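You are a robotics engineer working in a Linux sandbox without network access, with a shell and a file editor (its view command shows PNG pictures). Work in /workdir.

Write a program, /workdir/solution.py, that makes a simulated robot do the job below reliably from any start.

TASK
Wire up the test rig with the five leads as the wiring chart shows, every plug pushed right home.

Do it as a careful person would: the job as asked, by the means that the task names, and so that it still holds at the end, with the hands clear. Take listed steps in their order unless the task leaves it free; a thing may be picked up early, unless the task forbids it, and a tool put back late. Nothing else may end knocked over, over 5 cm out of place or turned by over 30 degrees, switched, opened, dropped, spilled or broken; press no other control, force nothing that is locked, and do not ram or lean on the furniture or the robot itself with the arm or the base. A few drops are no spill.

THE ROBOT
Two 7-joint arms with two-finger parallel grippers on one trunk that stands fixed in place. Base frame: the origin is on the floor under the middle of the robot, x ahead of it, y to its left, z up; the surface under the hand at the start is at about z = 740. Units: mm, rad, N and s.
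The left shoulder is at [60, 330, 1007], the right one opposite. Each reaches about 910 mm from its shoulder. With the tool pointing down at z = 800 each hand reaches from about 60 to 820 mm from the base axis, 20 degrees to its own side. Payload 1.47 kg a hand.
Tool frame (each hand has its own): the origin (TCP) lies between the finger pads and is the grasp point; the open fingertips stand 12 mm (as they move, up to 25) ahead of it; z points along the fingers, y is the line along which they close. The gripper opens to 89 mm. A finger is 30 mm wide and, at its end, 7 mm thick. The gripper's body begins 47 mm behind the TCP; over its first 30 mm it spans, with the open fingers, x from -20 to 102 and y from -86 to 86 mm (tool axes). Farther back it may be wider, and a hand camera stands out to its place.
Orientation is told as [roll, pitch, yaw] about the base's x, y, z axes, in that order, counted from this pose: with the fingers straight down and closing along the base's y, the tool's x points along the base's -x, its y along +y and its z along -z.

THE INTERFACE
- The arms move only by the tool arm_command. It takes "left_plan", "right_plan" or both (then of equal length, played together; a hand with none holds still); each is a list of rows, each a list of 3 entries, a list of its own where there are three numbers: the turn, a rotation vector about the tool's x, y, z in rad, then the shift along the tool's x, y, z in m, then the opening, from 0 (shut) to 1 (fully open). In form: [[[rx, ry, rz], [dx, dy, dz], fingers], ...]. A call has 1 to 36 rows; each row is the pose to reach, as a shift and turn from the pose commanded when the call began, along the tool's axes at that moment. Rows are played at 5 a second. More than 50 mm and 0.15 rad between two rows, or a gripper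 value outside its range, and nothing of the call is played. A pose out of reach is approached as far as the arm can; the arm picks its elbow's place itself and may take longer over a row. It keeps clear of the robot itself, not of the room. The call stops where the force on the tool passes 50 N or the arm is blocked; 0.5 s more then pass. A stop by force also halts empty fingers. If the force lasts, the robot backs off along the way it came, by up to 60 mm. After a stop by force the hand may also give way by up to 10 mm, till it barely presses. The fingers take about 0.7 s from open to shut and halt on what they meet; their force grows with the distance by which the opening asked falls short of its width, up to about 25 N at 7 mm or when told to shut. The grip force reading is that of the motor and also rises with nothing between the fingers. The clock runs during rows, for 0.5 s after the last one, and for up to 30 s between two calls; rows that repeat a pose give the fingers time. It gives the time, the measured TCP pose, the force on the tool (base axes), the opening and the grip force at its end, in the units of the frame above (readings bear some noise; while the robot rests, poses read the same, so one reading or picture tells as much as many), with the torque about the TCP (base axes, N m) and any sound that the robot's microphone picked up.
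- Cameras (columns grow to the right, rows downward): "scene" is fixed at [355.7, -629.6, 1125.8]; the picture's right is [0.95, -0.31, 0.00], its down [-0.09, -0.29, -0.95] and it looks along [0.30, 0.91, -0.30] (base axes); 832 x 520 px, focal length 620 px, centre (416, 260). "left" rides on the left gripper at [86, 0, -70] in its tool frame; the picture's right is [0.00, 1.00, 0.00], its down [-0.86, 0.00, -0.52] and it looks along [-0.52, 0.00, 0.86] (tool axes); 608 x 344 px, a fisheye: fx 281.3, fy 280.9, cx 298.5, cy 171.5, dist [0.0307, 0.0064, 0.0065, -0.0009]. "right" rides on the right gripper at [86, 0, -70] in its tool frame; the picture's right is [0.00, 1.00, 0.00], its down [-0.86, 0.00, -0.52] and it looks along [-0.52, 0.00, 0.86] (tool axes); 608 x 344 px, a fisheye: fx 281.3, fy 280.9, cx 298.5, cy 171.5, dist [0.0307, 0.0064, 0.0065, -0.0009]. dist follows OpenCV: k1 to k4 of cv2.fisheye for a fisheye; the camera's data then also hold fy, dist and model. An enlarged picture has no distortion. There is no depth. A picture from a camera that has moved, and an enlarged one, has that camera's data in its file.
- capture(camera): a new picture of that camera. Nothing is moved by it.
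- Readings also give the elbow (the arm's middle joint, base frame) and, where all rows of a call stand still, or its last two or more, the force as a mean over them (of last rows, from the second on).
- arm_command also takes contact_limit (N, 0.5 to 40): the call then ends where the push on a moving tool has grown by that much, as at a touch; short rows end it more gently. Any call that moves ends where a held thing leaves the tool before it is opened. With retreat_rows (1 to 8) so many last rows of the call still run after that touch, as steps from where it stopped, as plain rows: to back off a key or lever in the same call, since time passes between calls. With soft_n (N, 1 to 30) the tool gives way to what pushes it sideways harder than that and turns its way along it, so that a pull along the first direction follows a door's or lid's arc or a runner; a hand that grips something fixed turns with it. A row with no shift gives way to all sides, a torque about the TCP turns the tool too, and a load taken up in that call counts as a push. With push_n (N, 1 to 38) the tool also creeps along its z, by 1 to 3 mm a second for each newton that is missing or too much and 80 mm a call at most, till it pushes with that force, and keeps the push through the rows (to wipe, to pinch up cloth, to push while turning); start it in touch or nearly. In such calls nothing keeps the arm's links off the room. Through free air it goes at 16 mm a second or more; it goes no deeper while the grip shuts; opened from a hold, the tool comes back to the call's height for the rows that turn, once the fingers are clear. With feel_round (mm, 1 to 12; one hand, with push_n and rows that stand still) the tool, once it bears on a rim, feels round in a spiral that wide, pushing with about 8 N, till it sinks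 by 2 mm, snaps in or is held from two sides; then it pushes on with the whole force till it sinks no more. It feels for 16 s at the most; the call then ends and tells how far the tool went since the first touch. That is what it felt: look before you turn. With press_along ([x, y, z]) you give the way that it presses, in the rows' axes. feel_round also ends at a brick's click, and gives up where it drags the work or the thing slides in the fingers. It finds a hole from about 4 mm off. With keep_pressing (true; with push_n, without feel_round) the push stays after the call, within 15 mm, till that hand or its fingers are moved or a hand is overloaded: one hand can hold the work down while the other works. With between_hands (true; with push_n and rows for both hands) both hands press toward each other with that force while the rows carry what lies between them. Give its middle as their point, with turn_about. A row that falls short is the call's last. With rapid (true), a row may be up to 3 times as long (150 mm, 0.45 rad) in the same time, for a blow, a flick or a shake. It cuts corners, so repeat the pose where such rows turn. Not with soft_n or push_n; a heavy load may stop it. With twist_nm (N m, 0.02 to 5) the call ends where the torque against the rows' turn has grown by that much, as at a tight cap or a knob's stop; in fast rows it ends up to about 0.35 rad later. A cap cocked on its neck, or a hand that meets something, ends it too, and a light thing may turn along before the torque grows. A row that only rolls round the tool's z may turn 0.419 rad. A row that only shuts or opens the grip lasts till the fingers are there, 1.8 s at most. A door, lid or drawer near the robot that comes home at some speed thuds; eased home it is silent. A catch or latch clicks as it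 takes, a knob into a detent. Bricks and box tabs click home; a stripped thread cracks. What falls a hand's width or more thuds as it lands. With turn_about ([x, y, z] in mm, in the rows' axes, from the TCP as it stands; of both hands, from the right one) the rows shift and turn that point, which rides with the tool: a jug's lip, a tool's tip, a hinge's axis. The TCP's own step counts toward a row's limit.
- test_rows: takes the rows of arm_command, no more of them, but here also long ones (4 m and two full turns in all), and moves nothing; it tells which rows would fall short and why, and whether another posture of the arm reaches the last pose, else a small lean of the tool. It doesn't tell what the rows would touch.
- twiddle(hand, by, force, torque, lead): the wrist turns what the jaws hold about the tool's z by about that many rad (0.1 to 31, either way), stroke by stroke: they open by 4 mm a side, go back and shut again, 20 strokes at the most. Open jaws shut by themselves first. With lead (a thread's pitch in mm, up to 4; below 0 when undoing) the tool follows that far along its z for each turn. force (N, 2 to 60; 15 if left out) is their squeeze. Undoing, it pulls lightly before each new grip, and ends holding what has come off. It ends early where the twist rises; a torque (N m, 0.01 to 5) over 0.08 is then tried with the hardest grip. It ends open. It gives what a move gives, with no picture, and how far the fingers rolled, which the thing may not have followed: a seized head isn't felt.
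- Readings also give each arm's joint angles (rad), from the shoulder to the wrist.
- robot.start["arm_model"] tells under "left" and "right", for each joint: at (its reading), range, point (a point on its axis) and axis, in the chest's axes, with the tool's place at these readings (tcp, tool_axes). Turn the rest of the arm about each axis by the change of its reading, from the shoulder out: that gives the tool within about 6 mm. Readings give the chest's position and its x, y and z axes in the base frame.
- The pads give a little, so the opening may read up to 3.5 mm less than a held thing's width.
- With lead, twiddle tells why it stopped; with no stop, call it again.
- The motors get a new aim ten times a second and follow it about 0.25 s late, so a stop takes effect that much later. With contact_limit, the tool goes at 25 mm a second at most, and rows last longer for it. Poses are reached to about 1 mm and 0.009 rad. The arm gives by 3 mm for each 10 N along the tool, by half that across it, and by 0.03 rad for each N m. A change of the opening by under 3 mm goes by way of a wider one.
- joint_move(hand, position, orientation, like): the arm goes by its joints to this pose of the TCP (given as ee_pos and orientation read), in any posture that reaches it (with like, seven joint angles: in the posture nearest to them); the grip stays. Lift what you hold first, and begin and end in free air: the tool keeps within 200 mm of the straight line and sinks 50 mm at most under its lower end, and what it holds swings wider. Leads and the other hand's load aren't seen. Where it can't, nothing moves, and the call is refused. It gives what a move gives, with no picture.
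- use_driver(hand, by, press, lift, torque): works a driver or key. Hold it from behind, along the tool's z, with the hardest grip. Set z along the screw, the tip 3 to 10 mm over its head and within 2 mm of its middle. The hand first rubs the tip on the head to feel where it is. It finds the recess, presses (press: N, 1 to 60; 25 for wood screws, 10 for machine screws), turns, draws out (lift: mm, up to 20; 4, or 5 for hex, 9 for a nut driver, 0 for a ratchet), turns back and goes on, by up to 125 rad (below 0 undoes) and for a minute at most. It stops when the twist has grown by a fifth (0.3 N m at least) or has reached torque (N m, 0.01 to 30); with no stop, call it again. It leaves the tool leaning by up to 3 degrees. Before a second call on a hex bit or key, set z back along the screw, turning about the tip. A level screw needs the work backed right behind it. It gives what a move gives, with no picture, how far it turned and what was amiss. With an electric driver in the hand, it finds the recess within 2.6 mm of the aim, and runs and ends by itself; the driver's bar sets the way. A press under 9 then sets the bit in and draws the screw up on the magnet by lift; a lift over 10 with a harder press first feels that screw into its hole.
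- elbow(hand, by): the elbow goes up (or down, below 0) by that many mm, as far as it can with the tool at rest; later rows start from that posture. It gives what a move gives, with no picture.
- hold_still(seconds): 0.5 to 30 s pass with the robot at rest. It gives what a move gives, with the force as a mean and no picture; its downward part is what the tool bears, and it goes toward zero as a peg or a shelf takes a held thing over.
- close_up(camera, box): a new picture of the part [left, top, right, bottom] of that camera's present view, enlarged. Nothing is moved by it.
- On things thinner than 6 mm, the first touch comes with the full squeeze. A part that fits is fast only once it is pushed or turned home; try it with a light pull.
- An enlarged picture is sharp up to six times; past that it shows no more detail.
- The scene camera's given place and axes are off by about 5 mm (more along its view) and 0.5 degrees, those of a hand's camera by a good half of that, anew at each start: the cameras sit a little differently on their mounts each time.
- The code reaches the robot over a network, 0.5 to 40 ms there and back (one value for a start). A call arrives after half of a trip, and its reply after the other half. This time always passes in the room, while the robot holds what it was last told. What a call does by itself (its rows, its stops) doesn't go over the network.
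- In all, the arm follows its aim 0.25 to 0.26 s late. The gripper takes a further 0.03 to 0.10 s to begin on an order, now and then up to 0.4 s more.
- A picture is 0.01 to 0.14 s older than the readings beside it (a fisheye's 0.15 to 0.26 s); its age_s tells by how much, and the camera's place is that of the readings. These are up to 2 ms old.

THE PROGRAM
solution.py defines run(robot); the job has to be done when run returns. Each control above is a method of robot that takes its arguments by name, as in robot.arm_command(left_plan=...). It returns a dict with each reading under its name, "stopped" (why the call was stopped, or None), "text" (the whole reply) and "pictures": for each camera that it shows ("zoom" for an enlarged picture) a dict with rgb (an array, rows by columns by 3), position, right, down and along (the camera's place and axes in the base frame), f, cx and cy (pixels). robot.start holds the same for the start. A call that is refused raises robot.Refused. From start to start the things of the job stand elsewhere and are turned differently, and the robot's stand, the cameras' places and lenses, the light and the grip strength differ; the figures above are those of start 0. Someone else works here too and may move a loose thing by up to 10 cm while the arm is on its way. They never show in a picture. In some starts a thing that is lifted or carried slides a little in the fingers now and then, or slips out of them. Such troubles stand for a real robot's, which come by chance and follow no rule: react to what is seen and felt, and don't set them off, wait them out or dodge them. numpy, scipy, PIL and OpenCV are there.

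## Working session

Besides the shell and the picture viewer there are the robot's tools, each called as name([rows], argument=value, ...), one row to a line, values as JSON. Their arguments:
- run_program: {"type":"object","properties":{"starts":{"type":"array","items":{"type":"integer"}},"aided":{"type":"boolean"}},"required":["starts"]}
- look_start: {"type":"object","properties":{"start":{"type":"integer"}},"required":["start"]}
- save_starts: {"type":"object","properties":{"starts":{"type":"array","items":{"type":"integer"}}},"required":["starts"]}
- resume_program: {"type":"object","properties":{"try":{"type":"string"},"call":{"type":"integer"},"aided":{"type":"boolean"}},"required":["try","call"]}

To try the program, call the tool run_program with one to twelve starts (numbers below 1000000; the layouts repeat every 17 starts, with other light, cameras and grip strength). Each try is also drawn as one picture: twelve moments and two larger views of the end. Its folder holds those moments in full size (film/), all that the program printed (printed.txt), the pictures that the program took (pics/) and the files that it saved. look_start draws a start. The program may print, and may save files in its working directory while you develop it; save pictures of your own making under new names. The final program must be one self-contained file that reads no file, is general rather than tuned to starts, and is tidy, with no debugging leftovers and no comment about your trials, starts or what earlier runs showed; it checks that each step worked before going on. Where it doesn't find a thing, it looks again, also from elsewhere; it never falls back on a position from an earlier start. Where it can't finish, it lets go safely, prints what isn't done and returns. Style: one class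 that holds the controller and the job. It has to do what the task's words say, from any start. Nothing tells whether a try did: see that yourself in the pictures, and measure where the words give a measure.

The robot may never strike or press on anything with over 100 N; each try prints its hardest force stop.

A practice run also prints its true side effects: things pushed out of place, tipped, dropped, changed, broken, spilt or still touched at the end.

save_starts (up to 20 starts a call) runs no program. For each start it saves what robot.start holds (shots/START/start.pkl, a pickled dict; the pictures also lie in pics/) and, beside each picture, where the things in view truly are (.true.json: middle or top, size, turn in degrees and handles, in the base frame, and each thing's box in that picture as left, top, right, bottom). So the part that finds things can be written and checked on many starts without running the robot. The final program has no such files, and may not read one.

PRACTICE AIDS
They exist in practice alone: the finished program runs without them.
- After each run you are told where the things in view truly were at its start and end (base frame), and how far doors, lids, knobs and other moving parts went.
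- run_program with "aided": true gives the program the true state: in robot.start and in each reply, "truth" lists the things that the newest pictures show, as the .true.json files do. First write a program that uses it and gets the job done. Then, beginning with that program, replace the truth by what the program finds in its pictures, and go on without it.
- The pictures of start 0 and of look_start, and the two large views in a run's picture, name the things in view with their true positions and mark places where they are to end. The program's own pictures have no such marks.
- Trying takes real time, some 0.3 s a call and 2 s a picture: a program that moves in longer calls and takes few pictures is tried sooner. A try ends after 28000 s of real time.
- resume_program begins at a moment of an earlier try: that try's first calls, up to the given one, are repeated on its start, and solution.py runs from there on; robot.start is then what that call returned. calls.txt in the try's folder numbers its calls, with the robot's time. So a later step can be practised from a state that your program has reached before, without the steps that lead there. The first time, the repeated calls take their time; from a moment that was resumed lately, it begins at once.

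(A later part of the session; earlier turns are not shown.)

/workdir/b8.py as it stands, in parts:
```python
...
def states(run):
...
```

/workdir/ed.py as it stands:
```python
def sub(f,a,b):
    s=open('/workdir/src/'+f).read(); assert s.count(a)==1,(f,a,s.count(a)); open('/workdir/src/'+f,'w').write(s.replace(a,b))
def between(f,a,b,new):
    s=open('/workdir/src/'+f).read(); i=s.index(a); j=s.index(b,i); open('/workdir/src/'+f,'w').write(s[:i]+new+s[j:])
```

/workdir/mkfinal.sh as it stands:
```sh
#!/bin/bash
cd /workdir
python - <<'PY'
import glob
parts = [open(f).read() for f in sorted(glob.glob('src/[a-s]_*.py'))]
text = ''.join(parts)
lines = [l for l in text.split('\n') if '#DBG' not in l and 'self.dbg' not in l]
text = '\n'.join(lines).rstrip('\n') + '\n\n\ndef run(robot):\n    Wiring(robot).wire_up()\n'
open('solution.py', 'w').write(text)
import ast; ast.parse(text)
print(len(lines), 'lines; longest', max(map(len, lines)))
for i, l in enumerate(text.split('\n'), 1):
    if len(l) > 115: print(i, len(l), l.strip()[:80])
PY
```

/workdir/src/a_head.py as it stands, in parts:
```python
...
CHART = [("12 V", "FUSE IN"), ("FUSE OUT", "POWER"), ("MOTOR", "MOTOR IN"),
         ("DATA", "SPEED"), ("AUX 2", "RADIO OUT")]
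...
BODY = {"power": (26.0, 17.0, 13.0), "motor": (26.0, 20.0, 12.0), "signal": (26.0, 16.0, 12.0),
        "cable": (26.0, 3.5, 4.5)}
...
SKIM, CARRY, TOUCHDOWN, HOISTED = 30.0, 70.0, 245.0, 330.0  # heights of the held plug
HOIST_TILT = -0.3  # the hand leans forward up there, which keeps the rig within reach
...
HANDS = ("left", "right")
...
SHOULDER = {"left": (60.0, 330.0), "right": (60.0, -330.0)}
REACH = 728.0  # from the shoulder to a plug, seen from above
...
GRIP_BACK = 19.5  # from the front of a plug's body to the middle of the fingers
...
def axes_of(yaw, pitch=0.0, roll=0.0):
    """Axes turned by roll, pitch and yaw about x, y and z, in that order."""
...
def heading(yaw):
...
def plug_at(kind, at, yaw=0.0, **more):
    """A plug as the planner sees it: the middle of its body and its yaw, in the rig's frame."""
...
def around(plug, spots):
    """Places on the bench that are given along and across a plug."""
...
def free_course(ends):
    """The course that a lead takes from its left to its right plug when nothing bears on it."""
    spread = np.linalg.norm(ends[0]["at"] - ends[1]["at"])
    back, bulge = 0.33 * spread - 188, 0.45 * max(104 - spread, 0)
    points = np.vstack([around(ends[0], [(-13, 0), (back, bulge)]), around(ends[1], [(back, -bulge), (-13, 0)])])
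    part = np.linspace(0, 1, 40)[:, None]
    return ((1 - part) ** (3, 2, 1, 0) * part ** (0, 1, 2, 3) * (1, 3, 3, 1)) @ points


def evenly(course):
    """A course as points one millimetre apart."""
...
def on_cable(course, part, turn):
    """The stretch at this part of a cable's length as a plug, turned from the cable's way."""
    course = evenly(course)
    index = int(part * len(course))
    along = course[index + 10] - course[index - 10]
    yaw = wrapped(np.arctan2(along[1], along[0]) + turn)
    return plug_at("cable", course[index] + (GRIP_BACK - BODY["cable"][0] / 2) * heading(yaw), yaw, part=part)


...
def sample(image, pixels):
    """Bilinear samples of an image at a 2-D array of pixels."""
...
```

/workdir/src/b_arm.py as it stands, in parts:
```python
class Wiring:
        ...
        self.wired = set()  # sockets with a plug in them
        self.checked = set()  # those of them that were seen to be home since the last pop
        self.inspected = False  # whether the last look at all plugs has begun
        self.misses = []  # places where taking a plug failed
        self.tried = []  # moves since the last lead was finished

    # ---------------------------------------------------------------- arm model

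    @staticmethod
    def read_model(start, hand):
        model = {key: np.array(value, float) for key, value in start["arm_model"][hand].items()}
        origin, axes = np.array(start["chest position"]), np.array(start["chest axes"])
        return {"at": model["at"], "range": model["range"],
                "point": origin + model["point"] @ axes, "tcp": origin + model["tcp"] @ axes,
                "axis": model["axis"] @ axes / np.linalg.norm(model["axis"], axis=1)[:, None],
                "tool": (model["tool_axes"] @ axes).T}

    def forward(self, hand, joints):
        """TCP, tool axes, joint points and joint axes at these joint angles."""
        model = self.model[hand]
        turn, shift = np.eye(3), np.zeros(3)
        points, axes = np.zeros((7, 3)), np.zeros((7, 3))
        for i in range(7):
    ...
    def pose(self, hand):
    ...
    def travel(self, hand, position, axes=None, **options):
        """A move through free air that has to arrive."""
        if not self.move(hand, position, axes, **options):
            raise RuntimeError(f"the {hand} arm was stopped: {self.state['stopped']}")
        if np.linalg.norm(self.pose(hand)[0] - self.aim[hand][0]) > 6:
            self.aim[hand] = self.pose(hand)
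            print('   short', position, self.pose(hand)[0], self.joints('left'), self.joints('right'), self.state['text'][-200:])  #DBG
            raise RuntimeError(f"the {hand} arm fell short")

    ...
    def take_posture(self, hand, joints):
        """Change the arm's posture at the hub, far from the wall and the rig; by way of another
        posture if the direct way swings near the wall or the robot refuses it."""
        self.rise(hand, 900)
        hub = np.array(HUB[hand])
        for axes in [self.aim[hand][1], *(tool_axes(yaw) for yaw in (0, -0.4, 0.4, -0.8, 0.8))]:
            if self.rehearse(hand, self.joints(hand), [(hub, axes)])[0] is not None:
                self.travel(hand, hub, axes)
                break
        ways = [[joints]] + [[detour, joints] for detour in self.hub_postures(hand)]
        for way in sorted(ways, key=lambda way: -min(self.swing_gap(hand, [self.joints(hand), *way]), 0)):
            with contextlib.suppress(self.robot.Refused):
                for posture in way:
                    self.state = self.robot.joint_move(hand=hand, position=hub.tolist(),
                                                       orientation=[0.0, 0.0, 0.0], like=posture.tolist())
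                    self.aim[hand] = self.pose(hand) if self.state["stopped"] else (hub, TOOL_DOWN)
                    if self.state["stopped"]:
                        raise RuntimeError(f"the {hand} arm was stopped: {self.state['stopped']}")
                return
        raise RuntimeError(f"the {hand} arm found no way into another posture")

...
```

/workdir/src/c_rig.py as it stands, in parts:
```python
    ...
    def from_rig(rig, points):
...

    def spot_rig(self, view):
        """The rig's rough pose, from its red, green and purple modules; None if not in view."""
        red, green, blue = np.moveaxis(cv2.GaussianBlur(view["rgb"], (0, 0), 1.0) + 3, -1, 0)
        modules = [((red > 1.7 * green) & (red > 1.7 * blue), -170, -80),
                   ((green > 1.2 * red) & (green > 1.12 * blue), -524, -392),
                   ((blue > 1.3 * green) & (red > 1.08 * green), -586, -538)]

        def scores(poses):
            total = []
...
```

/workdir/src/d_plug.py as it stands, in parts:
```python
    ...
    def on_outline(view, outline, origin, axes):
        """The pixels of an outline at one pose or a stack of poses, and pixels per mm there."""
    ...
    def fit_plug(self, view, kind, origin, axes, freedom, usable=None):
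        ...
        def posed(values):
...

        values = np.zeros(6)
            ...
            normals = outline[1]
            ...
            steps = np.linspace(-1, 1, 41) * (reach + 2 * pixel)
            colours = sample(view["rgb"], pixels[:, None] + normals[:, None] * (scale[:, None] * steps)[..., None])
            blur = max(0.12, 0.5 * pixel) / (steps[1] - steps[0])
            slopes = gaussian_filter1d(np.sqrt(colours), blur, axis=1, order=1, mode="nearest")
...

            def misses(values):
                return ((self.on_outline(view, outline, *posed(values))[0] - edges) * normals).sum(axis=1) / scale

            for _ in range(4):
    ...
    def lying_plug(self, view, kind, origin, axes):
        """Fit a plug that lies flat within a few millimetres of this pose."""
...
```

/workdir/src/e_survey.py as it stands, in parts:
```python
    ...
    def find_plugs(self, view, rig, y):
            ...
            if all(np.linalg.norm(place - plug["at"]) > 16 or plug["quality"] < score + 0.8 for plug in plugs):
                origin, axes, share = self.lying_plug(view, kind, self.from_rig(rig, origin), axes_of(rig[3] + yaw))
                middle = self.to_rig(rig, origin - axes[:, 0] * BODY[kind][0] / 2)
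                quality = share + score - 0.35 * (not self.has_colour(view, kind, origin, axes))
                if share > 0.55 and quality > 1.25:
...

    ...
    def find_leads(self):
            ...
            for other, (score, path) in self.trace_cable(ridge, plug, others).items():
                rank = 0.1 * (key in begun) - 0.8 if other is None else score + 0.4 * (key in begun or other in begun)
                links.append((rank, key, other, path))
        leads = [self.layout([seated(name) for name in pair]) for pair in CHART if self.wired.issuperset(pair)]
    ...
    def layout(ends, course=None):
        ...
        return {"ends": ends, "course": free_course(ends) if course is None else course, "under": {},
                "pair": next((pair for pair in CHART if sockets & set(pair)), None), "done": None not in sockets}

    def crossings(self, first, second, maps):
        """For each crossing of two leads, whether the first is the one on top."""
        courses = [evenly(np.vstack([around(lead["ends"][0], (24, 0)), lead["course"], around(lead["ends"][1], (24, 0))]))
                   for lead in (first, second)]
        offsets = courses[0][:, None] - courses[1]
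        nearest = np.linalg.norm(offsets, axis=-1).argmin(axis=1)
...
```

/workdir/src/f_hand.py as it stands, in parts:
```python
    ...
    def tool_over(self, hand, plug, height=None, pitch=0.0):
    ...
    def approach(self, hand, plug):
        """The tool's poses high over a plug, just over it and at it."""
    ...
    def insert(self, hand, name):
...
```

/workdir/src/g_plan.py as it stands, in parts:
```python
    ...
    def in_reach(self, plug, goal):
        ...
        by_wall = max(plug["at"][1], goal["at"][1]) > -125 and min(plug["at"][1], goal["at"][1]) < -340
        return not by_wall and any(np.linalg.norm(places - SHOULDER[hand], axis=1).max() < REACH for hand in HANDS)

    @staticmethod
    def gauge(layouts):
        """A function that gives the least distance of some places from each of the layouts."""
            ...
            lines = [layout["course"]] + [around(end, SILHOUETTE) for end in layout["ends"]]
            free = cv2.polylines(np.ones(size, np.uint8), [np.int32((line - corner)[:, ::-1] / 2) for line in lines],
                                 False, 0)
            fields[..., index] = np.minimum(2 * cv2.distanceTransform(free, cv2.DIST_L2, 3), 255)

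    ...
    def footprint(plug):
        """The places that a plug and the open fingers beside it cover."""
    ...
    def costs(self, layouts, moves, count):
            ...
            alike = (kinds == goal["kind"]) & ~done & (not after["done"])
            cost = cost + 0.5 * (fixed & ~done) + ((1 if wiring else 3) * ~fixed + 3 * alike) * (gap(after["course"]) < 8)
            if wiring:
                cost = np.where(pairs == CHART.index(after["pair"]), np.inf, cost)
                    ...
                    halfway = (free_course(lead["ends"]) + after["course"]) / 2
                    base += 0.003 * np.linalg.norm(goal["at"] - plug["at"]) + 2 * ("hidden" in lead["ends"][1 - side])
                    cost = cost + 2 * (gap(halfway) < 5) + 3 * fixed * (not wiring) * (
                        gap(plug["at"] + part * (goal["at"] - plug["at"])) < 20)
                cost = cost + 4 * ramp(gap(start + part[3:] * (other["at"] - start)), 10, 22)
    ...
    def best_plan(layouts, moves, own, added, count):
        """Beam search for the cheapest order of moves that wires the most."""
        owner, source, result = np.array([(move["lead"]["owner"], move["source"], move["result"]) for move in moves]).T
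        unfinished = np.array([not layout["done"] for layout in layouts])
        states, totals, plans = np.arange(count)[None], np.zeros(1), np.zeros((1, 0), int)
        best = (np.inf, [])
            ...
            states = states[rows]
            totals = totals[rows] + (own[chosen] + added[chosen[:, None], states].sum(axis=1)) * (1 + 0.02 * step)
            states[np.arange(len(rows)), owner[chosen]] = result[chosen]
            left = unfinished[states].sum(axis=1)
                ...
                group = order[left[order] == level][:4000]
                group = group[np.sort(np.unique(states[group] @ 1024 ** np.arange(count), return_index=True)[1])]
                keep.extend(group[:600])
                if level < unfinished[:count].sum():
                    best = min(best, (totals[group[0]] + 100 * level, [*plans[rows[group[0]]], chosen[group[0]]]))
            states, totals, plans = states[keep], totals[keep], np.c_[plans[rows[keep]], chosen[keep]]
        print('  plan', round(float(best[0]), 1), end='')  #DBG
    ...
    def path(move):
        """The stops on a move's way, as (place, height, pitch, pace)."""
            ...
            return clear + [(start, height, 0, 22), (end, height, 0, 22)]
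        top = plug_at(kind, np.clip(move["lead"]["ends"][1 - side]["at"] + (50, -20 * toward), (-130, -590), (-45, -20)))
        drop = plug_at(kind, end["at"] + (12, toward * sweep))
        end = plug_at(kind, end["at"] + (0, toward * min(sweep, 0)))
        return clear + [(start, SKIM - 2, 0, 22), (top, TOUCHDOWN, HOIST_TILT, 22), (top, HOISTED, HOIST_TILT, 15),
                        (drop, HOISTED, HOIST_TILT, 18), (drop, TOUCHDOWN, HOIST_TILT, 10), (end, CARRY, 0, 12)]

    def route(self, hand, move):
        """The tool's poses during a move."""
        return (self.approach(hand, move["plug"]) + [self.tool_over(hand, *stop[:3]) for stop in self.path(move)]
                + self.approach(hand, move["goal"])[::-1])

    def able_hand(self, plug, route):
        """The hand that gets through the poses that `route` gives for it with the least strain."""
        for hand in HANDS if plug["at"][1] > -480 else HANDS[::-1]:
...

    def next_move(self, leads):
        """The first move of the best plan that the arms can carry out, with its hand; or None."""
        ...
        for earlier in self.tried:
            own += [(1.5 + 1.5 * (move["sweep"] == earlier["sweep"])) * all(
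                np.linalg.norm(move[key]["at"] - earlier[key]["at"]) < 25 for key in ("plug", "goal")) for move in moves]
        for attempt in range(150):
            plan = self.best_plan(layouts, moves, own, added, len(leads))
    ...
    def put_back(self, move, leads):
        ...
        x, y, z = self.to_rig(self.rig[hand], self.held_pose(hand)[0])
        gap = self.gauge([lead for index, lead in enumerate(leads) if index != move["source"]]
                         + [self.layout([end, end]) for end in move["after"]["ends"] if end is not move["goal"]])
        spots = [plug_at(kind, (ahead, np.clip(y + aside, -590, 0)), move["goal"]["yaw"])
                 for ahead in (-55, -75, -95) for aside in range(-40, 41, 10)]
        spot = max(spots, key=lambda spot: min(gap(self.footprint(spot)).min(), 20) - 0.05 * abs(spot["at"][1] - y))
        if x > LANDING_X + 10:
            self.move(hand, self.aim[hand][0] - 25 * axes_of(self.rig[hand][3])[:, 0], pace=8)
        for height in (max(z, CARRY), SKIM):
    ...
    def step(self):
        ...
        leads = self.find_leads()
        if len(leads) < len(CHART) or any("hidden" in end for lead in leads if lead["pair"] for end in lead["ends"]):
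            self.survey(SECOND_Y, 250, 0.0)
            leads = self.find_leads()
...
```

```bash
cd /workdir; cat > tmp/tidy.py <<'EOF'
import sys; sys.path.insert(0,'/workdir')
from ed import *
sub('a_head.py','''    points = np.vstack([around(ends[0], [(-13, 0), (back, bulge)]), around(ends[1], [(back, -bulge), (-13, 0)])])
''','''    points = np.vstack([around(ends[0], [(-13, 0), (back, bulge)]),
                        around(ends[1], [(back, -bulge), (-13, 0)])])
''')
sub('a_head.py','''    return plug_at("cable", course[index] + (GRIP_BACK - BODY["cable"][0] / 2) * heading(yaw), yaw, part=part)
''','''    middle = course[index] + (GRIP_BACK - BODY["cable"][0] / 2) * heading(yaw)
    return plug_at("cable", middle, yaw, part=part)
''')
sub('c_rig.py','''    def spot_rig(self, view):''','''    @staticmethod
    def spot_rig(view):''')
sub('d_plug.py','''            colours = sample(view["rgb"], pixels[:, None] + normals[:, None] * (scale[:, None] * steps)[..., None])
''','''            probes = pixels[:, None] + normals[:, None] * (scale[:, None] * steps)[..., None]
            colours = sample(view["rgb"], probes)
''')
sub('d_plug.py','''                return ((self.on_outline(view, outline, *posed(values))[0] - edges) * normals).sum(axis=1) / scale
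''','''                expected = self.on_outline(view, outline, *posed(values))[0]
                return ((expected - edges) * normals).sum(axis=1) / scale
''')
sub('e_survey.py','''                origin, axes, share = self.lying_plug(view, kind, self.from_rig(rig, origin), axes_of(rig[3] + yaw))
''','''                origin, axes, share = self.lying_plug(view, kind, self.from_rig(rig, origin),
                                                      axes_of(rig[3] + yaw))
''')
sub('e_survey.py','''                rank = 0.1 * (key in begun) - 0.8 if other is None else score + 0.4 * (key in begun or other in begun)
''','''                rank = (0.1 * (key in begun) - 0.8 if other is None
                        else score + 0.4 * (key in begun or other in begun))
''')
sub('e_survey.py','''                "pair": next((pair for pair in CHART if sockets & set(pair)), None), "done": None not in sockets}
''','''                "pair": next((pair for pair in CHART if sockets & set(pair)), None),
                "done": None not in sockets}
''')
sub('e_survey.py','''        courses = [evenly(np.vstack([around(lead["ends"][0], (24, 0)), lead["course"], around(lead["ends"][1], (24, 0))]))
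                   for lead in (first, second)]
''','''        courses = [evenly(np.vstack([around(lead["ends"][0], (24, 0)), lead["course"],
                                     around(lead["ends"][1], (24, 0))])) for lead in (first, second)]
''')
sub('g_plan.py','''        return not by_wall and any(np.linalg.norm(places - SHOULDER[hand], axis=1).max() < REACH for hand in HANDS)
''','''        return not by_wall and any(np.linalg.norm(places - SHOULDER[hand], axis=1).max() < REACH
                                   for hand in HANDS)
''')
sub('g_plan.py','''            free = cv2.polylines(np.ones(size, np.uint8), [np.int32((line - corner)[:, ::-1] / 2) for line in lines],
                                 False, 0)
''','''            drawn = [np.int32((line - corner)[:, ::-1] / 2) for line in lines]
            free = cv2.polylines(np.ones(size, np.uint8), drawn, False, 0)
''')
sub('g_plan.py','''            cost = cost + 0.5 * (fixed & ~done) + ((1 if wiring else 3) * ~fixed + 3 * alike) * (gap(after["course"]) < 8)
''','''            covered = gap(after["course"]) < 8
            cost = cost + 0.5 * (fixed & ~done) + ((1 if wiring else 3) * ~fixed + 3 * alike) * covered
''')
sub('g_plan.py','''                    base += 0.003 * np.linalg.norm(goal["at"] - plug["at"]) + 2 * ("hidden" in lead["ends"][1 - side])
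''','''                    base += 0.003 * np.linalg.norm(goal["at"] - plug["at"])
                    base += 2 * ("hidden" in lead["ends"][1 - side])
''')
sub('g_plan.py','''        owner, source, result = np.array([(move["lead"]["owner"], move["source"], move["result"]) for move in moves]).T
''','''        owner, source, result = np.array([(move["lead"]["owner"], move["source"], move["result"])
                                          for move in moves]).T
''')
sub('g_plan.py','''            totals = totals[rows] + (own[chosen] + added[chosen[:, None], states].sum(axis=1)) * (1 + 0.02 * step)
''','''            cost = own[chosen] + added[chosen[:, None], states].sum(axis=1)
            totals = totals[rows] + cost * (1 + 0.02 * step)
''')
sub('g_plan.py','''                group = group[np.sort(np.unique(states[group] @ 1024 ** np.arange(count), return_index=True)[1])]
''','''                codes = states[group] @ 1024 ** np.arange(count)
                group = group[np.sort(np.unique(codes, return_index=True)[1])]
''')
sub('g_plan.py','''                    best = min(best, (totals[group[0]] + 100 * level, [*plans[rows[group[0]]], chosen[group[0]]]))
''','''                    first = group[0]
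                    best = min(best, (totals[first] + 100 * level, [*plans[rows[first]], chosen[first]]))
''')
sub('g_plan.py','''        top = plug_at(kind, np.clip(move["lead"]["ends"][1 - side]["at"] + (50, -20 * toward), (-130, -590), (-45, -20)))
''','''        over_other = move["lead"]["ends"][1 - side]["at"] + (50, -20 * toward)
        top = plug_at(kind, np.clip(over_other, (-130, -590), (-45, -20)))
''')
sub('g_plan.py','''        return clear + [(start, SKIM - 2, 0, 22), (top, TOUCHDOWN, HOIST_TILT, 22), (top, HOISTED, HOIST_TILT, 15),
                        (drop, HOISTED, HOIST_TILT, 18), (drop, TOUCHDOWN, HOIST_TILT, 10), (end, CARRY, 0, 12)]
''','''        return clear + [(start, SKIM - 2, 0, 22), (top, TOUCHDOWN, HOIST_TILT, 22),
                        (top, HOISTED, HOIST_TILT, 15), (drop, HOISTED, HOIST_TILT, 18),
                        (drop, TOUCHDOWN, HOIST_TILT, 10), (end, CARRY, 0, 12)]
''')
sub('g_plan.py','''        return (self.approach(hand, move["plug"]) + [self.tool_over(hand, *stop[:3]) for stop in self.path(move)]
                + self.approach(hand, move["goal"])[::-1])
''','''        stops = [self.tool_over(hand, *stop[:3]) for stop in self.path(move)]
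        return self.approach(hand, move["plug"]) + stops + self.approach(hand, move["goal"])[::-1]
''')
sub('g_plan.py','''            own += [(1.5 + 1.5 * (move["sweep"] == earlier["sweep"])) * all(
                np.linalg.norm(move[key]["at"] - earlier[key]["at"]) < 25 for key in ("plug", "goal")) for move in moves]
''','''            own += [self.repetition(move, earlier) for move in moves]
''')
sub('g_plan.py','''    def next_move(self, leads):''','''    @staticmethod
    def repetition(move, earlier):
        """What a move costs more for being like an earlier one that did not finish a lead."""
        alike = all(np.linalg.norm(move[key]["at"] - earlier[key]["at"]) < 25 for key in ("plug", "goal"))
        return alike * (3.0 if move["sweep"] == earlier["sweep"] else 1.5)

    def next_move(self, leads):''')
sub('g_plan.py','''        gap = self.gauge([lead for index, lead in enumerate(leads) if index != move["source"]]
                         + [self.layout([end, end]) for end in move["after"]["ends"] if end is not move["goal"]])
''','''        trailing = [self.layout([end, end]) for end in move["after"]["ends"] if end is not move["goal"]]
        gap = self.gauge([lead for index, lead in enumerate(leads) if index != move["source"]] + trailing)
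''')
sub('g_plan.py','''        spot = max(spots, key=lambda spot: min(gap(self.footprint(spot)).min(), 20) - 0.05 * abs(spot["at"][1] - y))
''','''        spot = max(spots, key=lambda spot: min(gap(self.footprint(spot)).min(), 20)
                   - 0.05 * abs(spot["at"][1] - y))
''')
sub('g_plan.py','''        if len(leads) < len(CHART) or any("hidden" in end for lead in leads if lead["pair"] for end in lead["ends"]):
''','''        begun = [end for lead in leads if lead["pair"] for end in lead["ends"]]
        if len(leads) < len(CHART) or any("hidden" in end for end in begun):
''')
sub('g_plan.py','''        """The hand that gets through the poses that `route` gives for it with the least strain."""''',
'''        """A hand that gets through the poses that `route` gives for it, the nearer one first; or None."""''')
sub('b_arm.py','''        if np.linalg.norm(self.pose(hand)[0] - self.aim[hand][0]) > 6:
''','''        if np.linalg.norm(self.pose(hand)[0] - self.aim[hand][0]) > 6:
''')
EOF
python tmp/tidy.py && for f in src/[a-s]_*.py; do awk 'length>110 && !/#DBG/ {print FILENAME":"FNR":"length": "$0}' $f; done; grep -n "short" runs/030*/dbg.txt | head
```

```text
src/c_rig.py:153:111:         for position, pitch in (((430, 180, 1100), -0.25), ((500, 120, 1120), -0.3), ((380, 240, 1080), -0.2)):
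src/d_plug.py:62:111:             crest = np.where(np.abs(np.arange(41) - peak[:, None]) <= 1.5 * blur + 1, strength, 0) ** 3 + 1e-12
src/d_plug.py:93:111:             contrast = np.linalg.norm(sample(blurred, pixels + step) - sample(blurred, pixels - step), axis=-1)
src/e_survey.py:18:111:         mat = seen & (grid[..., 0] > -240) & (grid[..., 0] < -10) & (grid[..., 1] > -590) & (grid[..., 1] < 50)
src/e_survey.py:68:111:             if all(np.linalg.norm(place - plug["at"]) > 16 or plug["quality"] < score + 0.8 for plug in plugs):
src/e_survey.py:100:112:                           - 8 * np.abs(wrapped(headings - other["yaw"])) - 1.5 * abs(step - CABLE_STEPS)) / step
src/e_survey.py:118:111:             self.pictures[y] = {"maps": self.colour_maps(view, rig, 3), "plugs": self.find_plugs(view, rig, y)}
src/e_survey.py:156:111:         leads = [self.layout([seated(name) for name in pair]) for pair in CHART if self.wired.issuperset(pair)]
src/e_survey.py:160:112:             if key not in plugs or other not in [None, *plugs] or not (socket or plugs[key]["kind"] in unwired):
src/f_hand.py:52:111:             view, SOCKETS[name][1], home, axes, (range(-10, 2), (-1, 0, 1), [0]), ([0], [0], (-0.04, 0, 0.04)),
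src/f_hand.py:121:111:             fits = [self.search_plug(view, kind, *self.held_pose(hand), (range(-9, 10), [aside], range(-6, 7)),
src/g_plan.py:61:112:                         add(owner, len(layouts) - 1, side=None, plug=hold, goal=on_cable(after["course"], *way),
src/g_plan.py:109:112:         return (6 * ramp(y, 30, 5) + 6 * ramp(y, -630, -595) + 4 * ramp(x, -240, -205) + 6 * ramp(by_rig, 5, -8)
src/g_plan.py:404:112:         print("Not done: " + ", ".join(missing) if missing else "All five leads are wired and seen to be home.")
runs/030_start405/dbg.txt:128:   short [ 450. -150. 1030.] [ 447.8 -146.4 1025.5] [ 1.66  1.1  -2.3   2.07  0.77  1.88  2.42] [ 0.75 -0.17 -0.28  2.05 -0.05  1.26 -2.66] _elbow: [70.0, -340.3, 1304.9]
runs/030_start405/dbg.txt:132:Trouble: the right arm fell short
```

```bash
cd /workdir; python - <<'EOF'
from ed import *
sub('b_arm.py','''                self.travel(hand, hub, axes)
''','''                self.travel(hand, hub, axes, rest=3)
''')
EOF
./mkfinal.sh; grep -n "DBG\|dbg\|open(\|truth\|pickle" solution.py; grep -n "#" solution.py | grep -v "# ---" ; tail -30 solution.py; cp solution.py old/final_v7.py; rm -rf old/src_v7; cp -r src old/src_v7
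```

```text
1543 lines; longest 112
12:# Lengths are mm and angles rad. The rig's frame has its origin on the bench under the 12 V
13:# socket, x into the sockets and y to the left.
16:SOCKETS = {  # name: (y in the rig's frame, kind)
27:RIM = {"power": (19.7, 16.1), "motor": (22.1, 12.5), "signal": (20.1, 12.5)}  # width, height
28:# Length, width and height of a plug's body and nose. A plug's frame has its origin where the two
29:# meet, and x along the nose. A stretch of cable is taken in the same way as a plug's body.
35:CABLE_STEPS = 51  # a cable's length in steps of 5 mm
36:MAP_X, MAP_Y = (-360, 10), (-720, 100)  # the part of the bench that is mapped
37:SURVEY_Y = (-60, -275, -490)  # where the bench is looked at
38:SECOND_Y = (-5, -165, -385, -540)  # where it is looked at again if a plug is missing
39:MAT_Y = (-610, 25)  # where plugs may be put down
40:WALL_Y = 92.0  # the wall beside the bench, in the rig's frame
42:# A lead is a springy U. It is either drawn over the bench by one plug, or hoisted clear and
43:# landed: the hanging plug touches down first, and stays the farther from the held one the more
44:# the hand sweeps sideways on its way down. If neither plug can be taken, the lead is lifted by
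45:# its cable and laid out afresh.
46:SKIM, CARRY, TOUCHDOWN, HOISTED = 30.0, 70.0, 245.0, 330.0  # heights of the held plug
47:HOIST_TILT = -0.3  # the hand leans forward up there, which keeps the rig within reach
55:REACH = 728.0  # from the shoulder to a plug, seen from above
58:FINGER_REACH = 25.0  # of the nearly shut fingertips beyond the TCP
59:GRIP_BACK = 19.5  # from the front of a plug's body to the middle of the fingers
61:TIP_GAP = 2.0  # between the fingertips and the bench
64:# Postures at the hub. The last joint has a gap in its range just where the hand faces the
65:# rig, so there are postures on either side of it.
73:MOST_STEPS, TIME_LIMIT = 200, 4500.0  # after which the job is given up
189:        self.rig = {}  # hand: x, y, z and yaw of the rig as that hand's camera sees it
191:        self.wall = 480.0  # a cautious value until the rig is found
192:        self.grip = None  # the held plug's pose in the tool's frame
193:        self.pictures = {}  # survey pictures that are up to date
194:        self.wired = set()  # sockets with a plug in them
195:        self.checked = set()  # those of them that were seen to be home since the last pop
196:        self.inspected = False  # whether the last look at all plugs has begun
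197:        self.misses = []  # places where taking a plug failed
198:        self.tried = []  # moves since the last lead was finished
630:        pixel = np.linalg.norm(origin - view["position"]) / view["f"]  # in mm
            self.free_hand(hand)
            if np.linalg.norm(self.aim[hand][0] - PARK[hand]) > 20:
                self.take_posture(hand, next(self.hub_postures(hand)))
                self.park(hand)

    @staticmethod
    def attempt(action, *arguments):
        """Run an action. Gives what it gives, or None if it met with trouble of any kind."""
        try:
            return action(*arguments)
        except Exception as trouble:
            print("Trouble:", trouble)
            return None

    def wire_up(self):
        for _ in range(MOST_STEPS):
            going = self.attempt(self.step)
            if going is None:
                self.attempt(self.recover)
            if going is False or self.state["t"] > TIME_LIMIT:
                break
        for hand in HANDS:
            self.attempt(self.free_hand, hand)
            self.attempt(self.park, hand)
        missing = [" - ".join(pair) for pair in CHART if not (self.wired & self.checked).issuperset(pair)]
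        print("Not done: " + ", ".join(missing) if missing else "All five leads are wired and seen to be home.")


def run(robot):
    Wiring(robot).wire_up()
```

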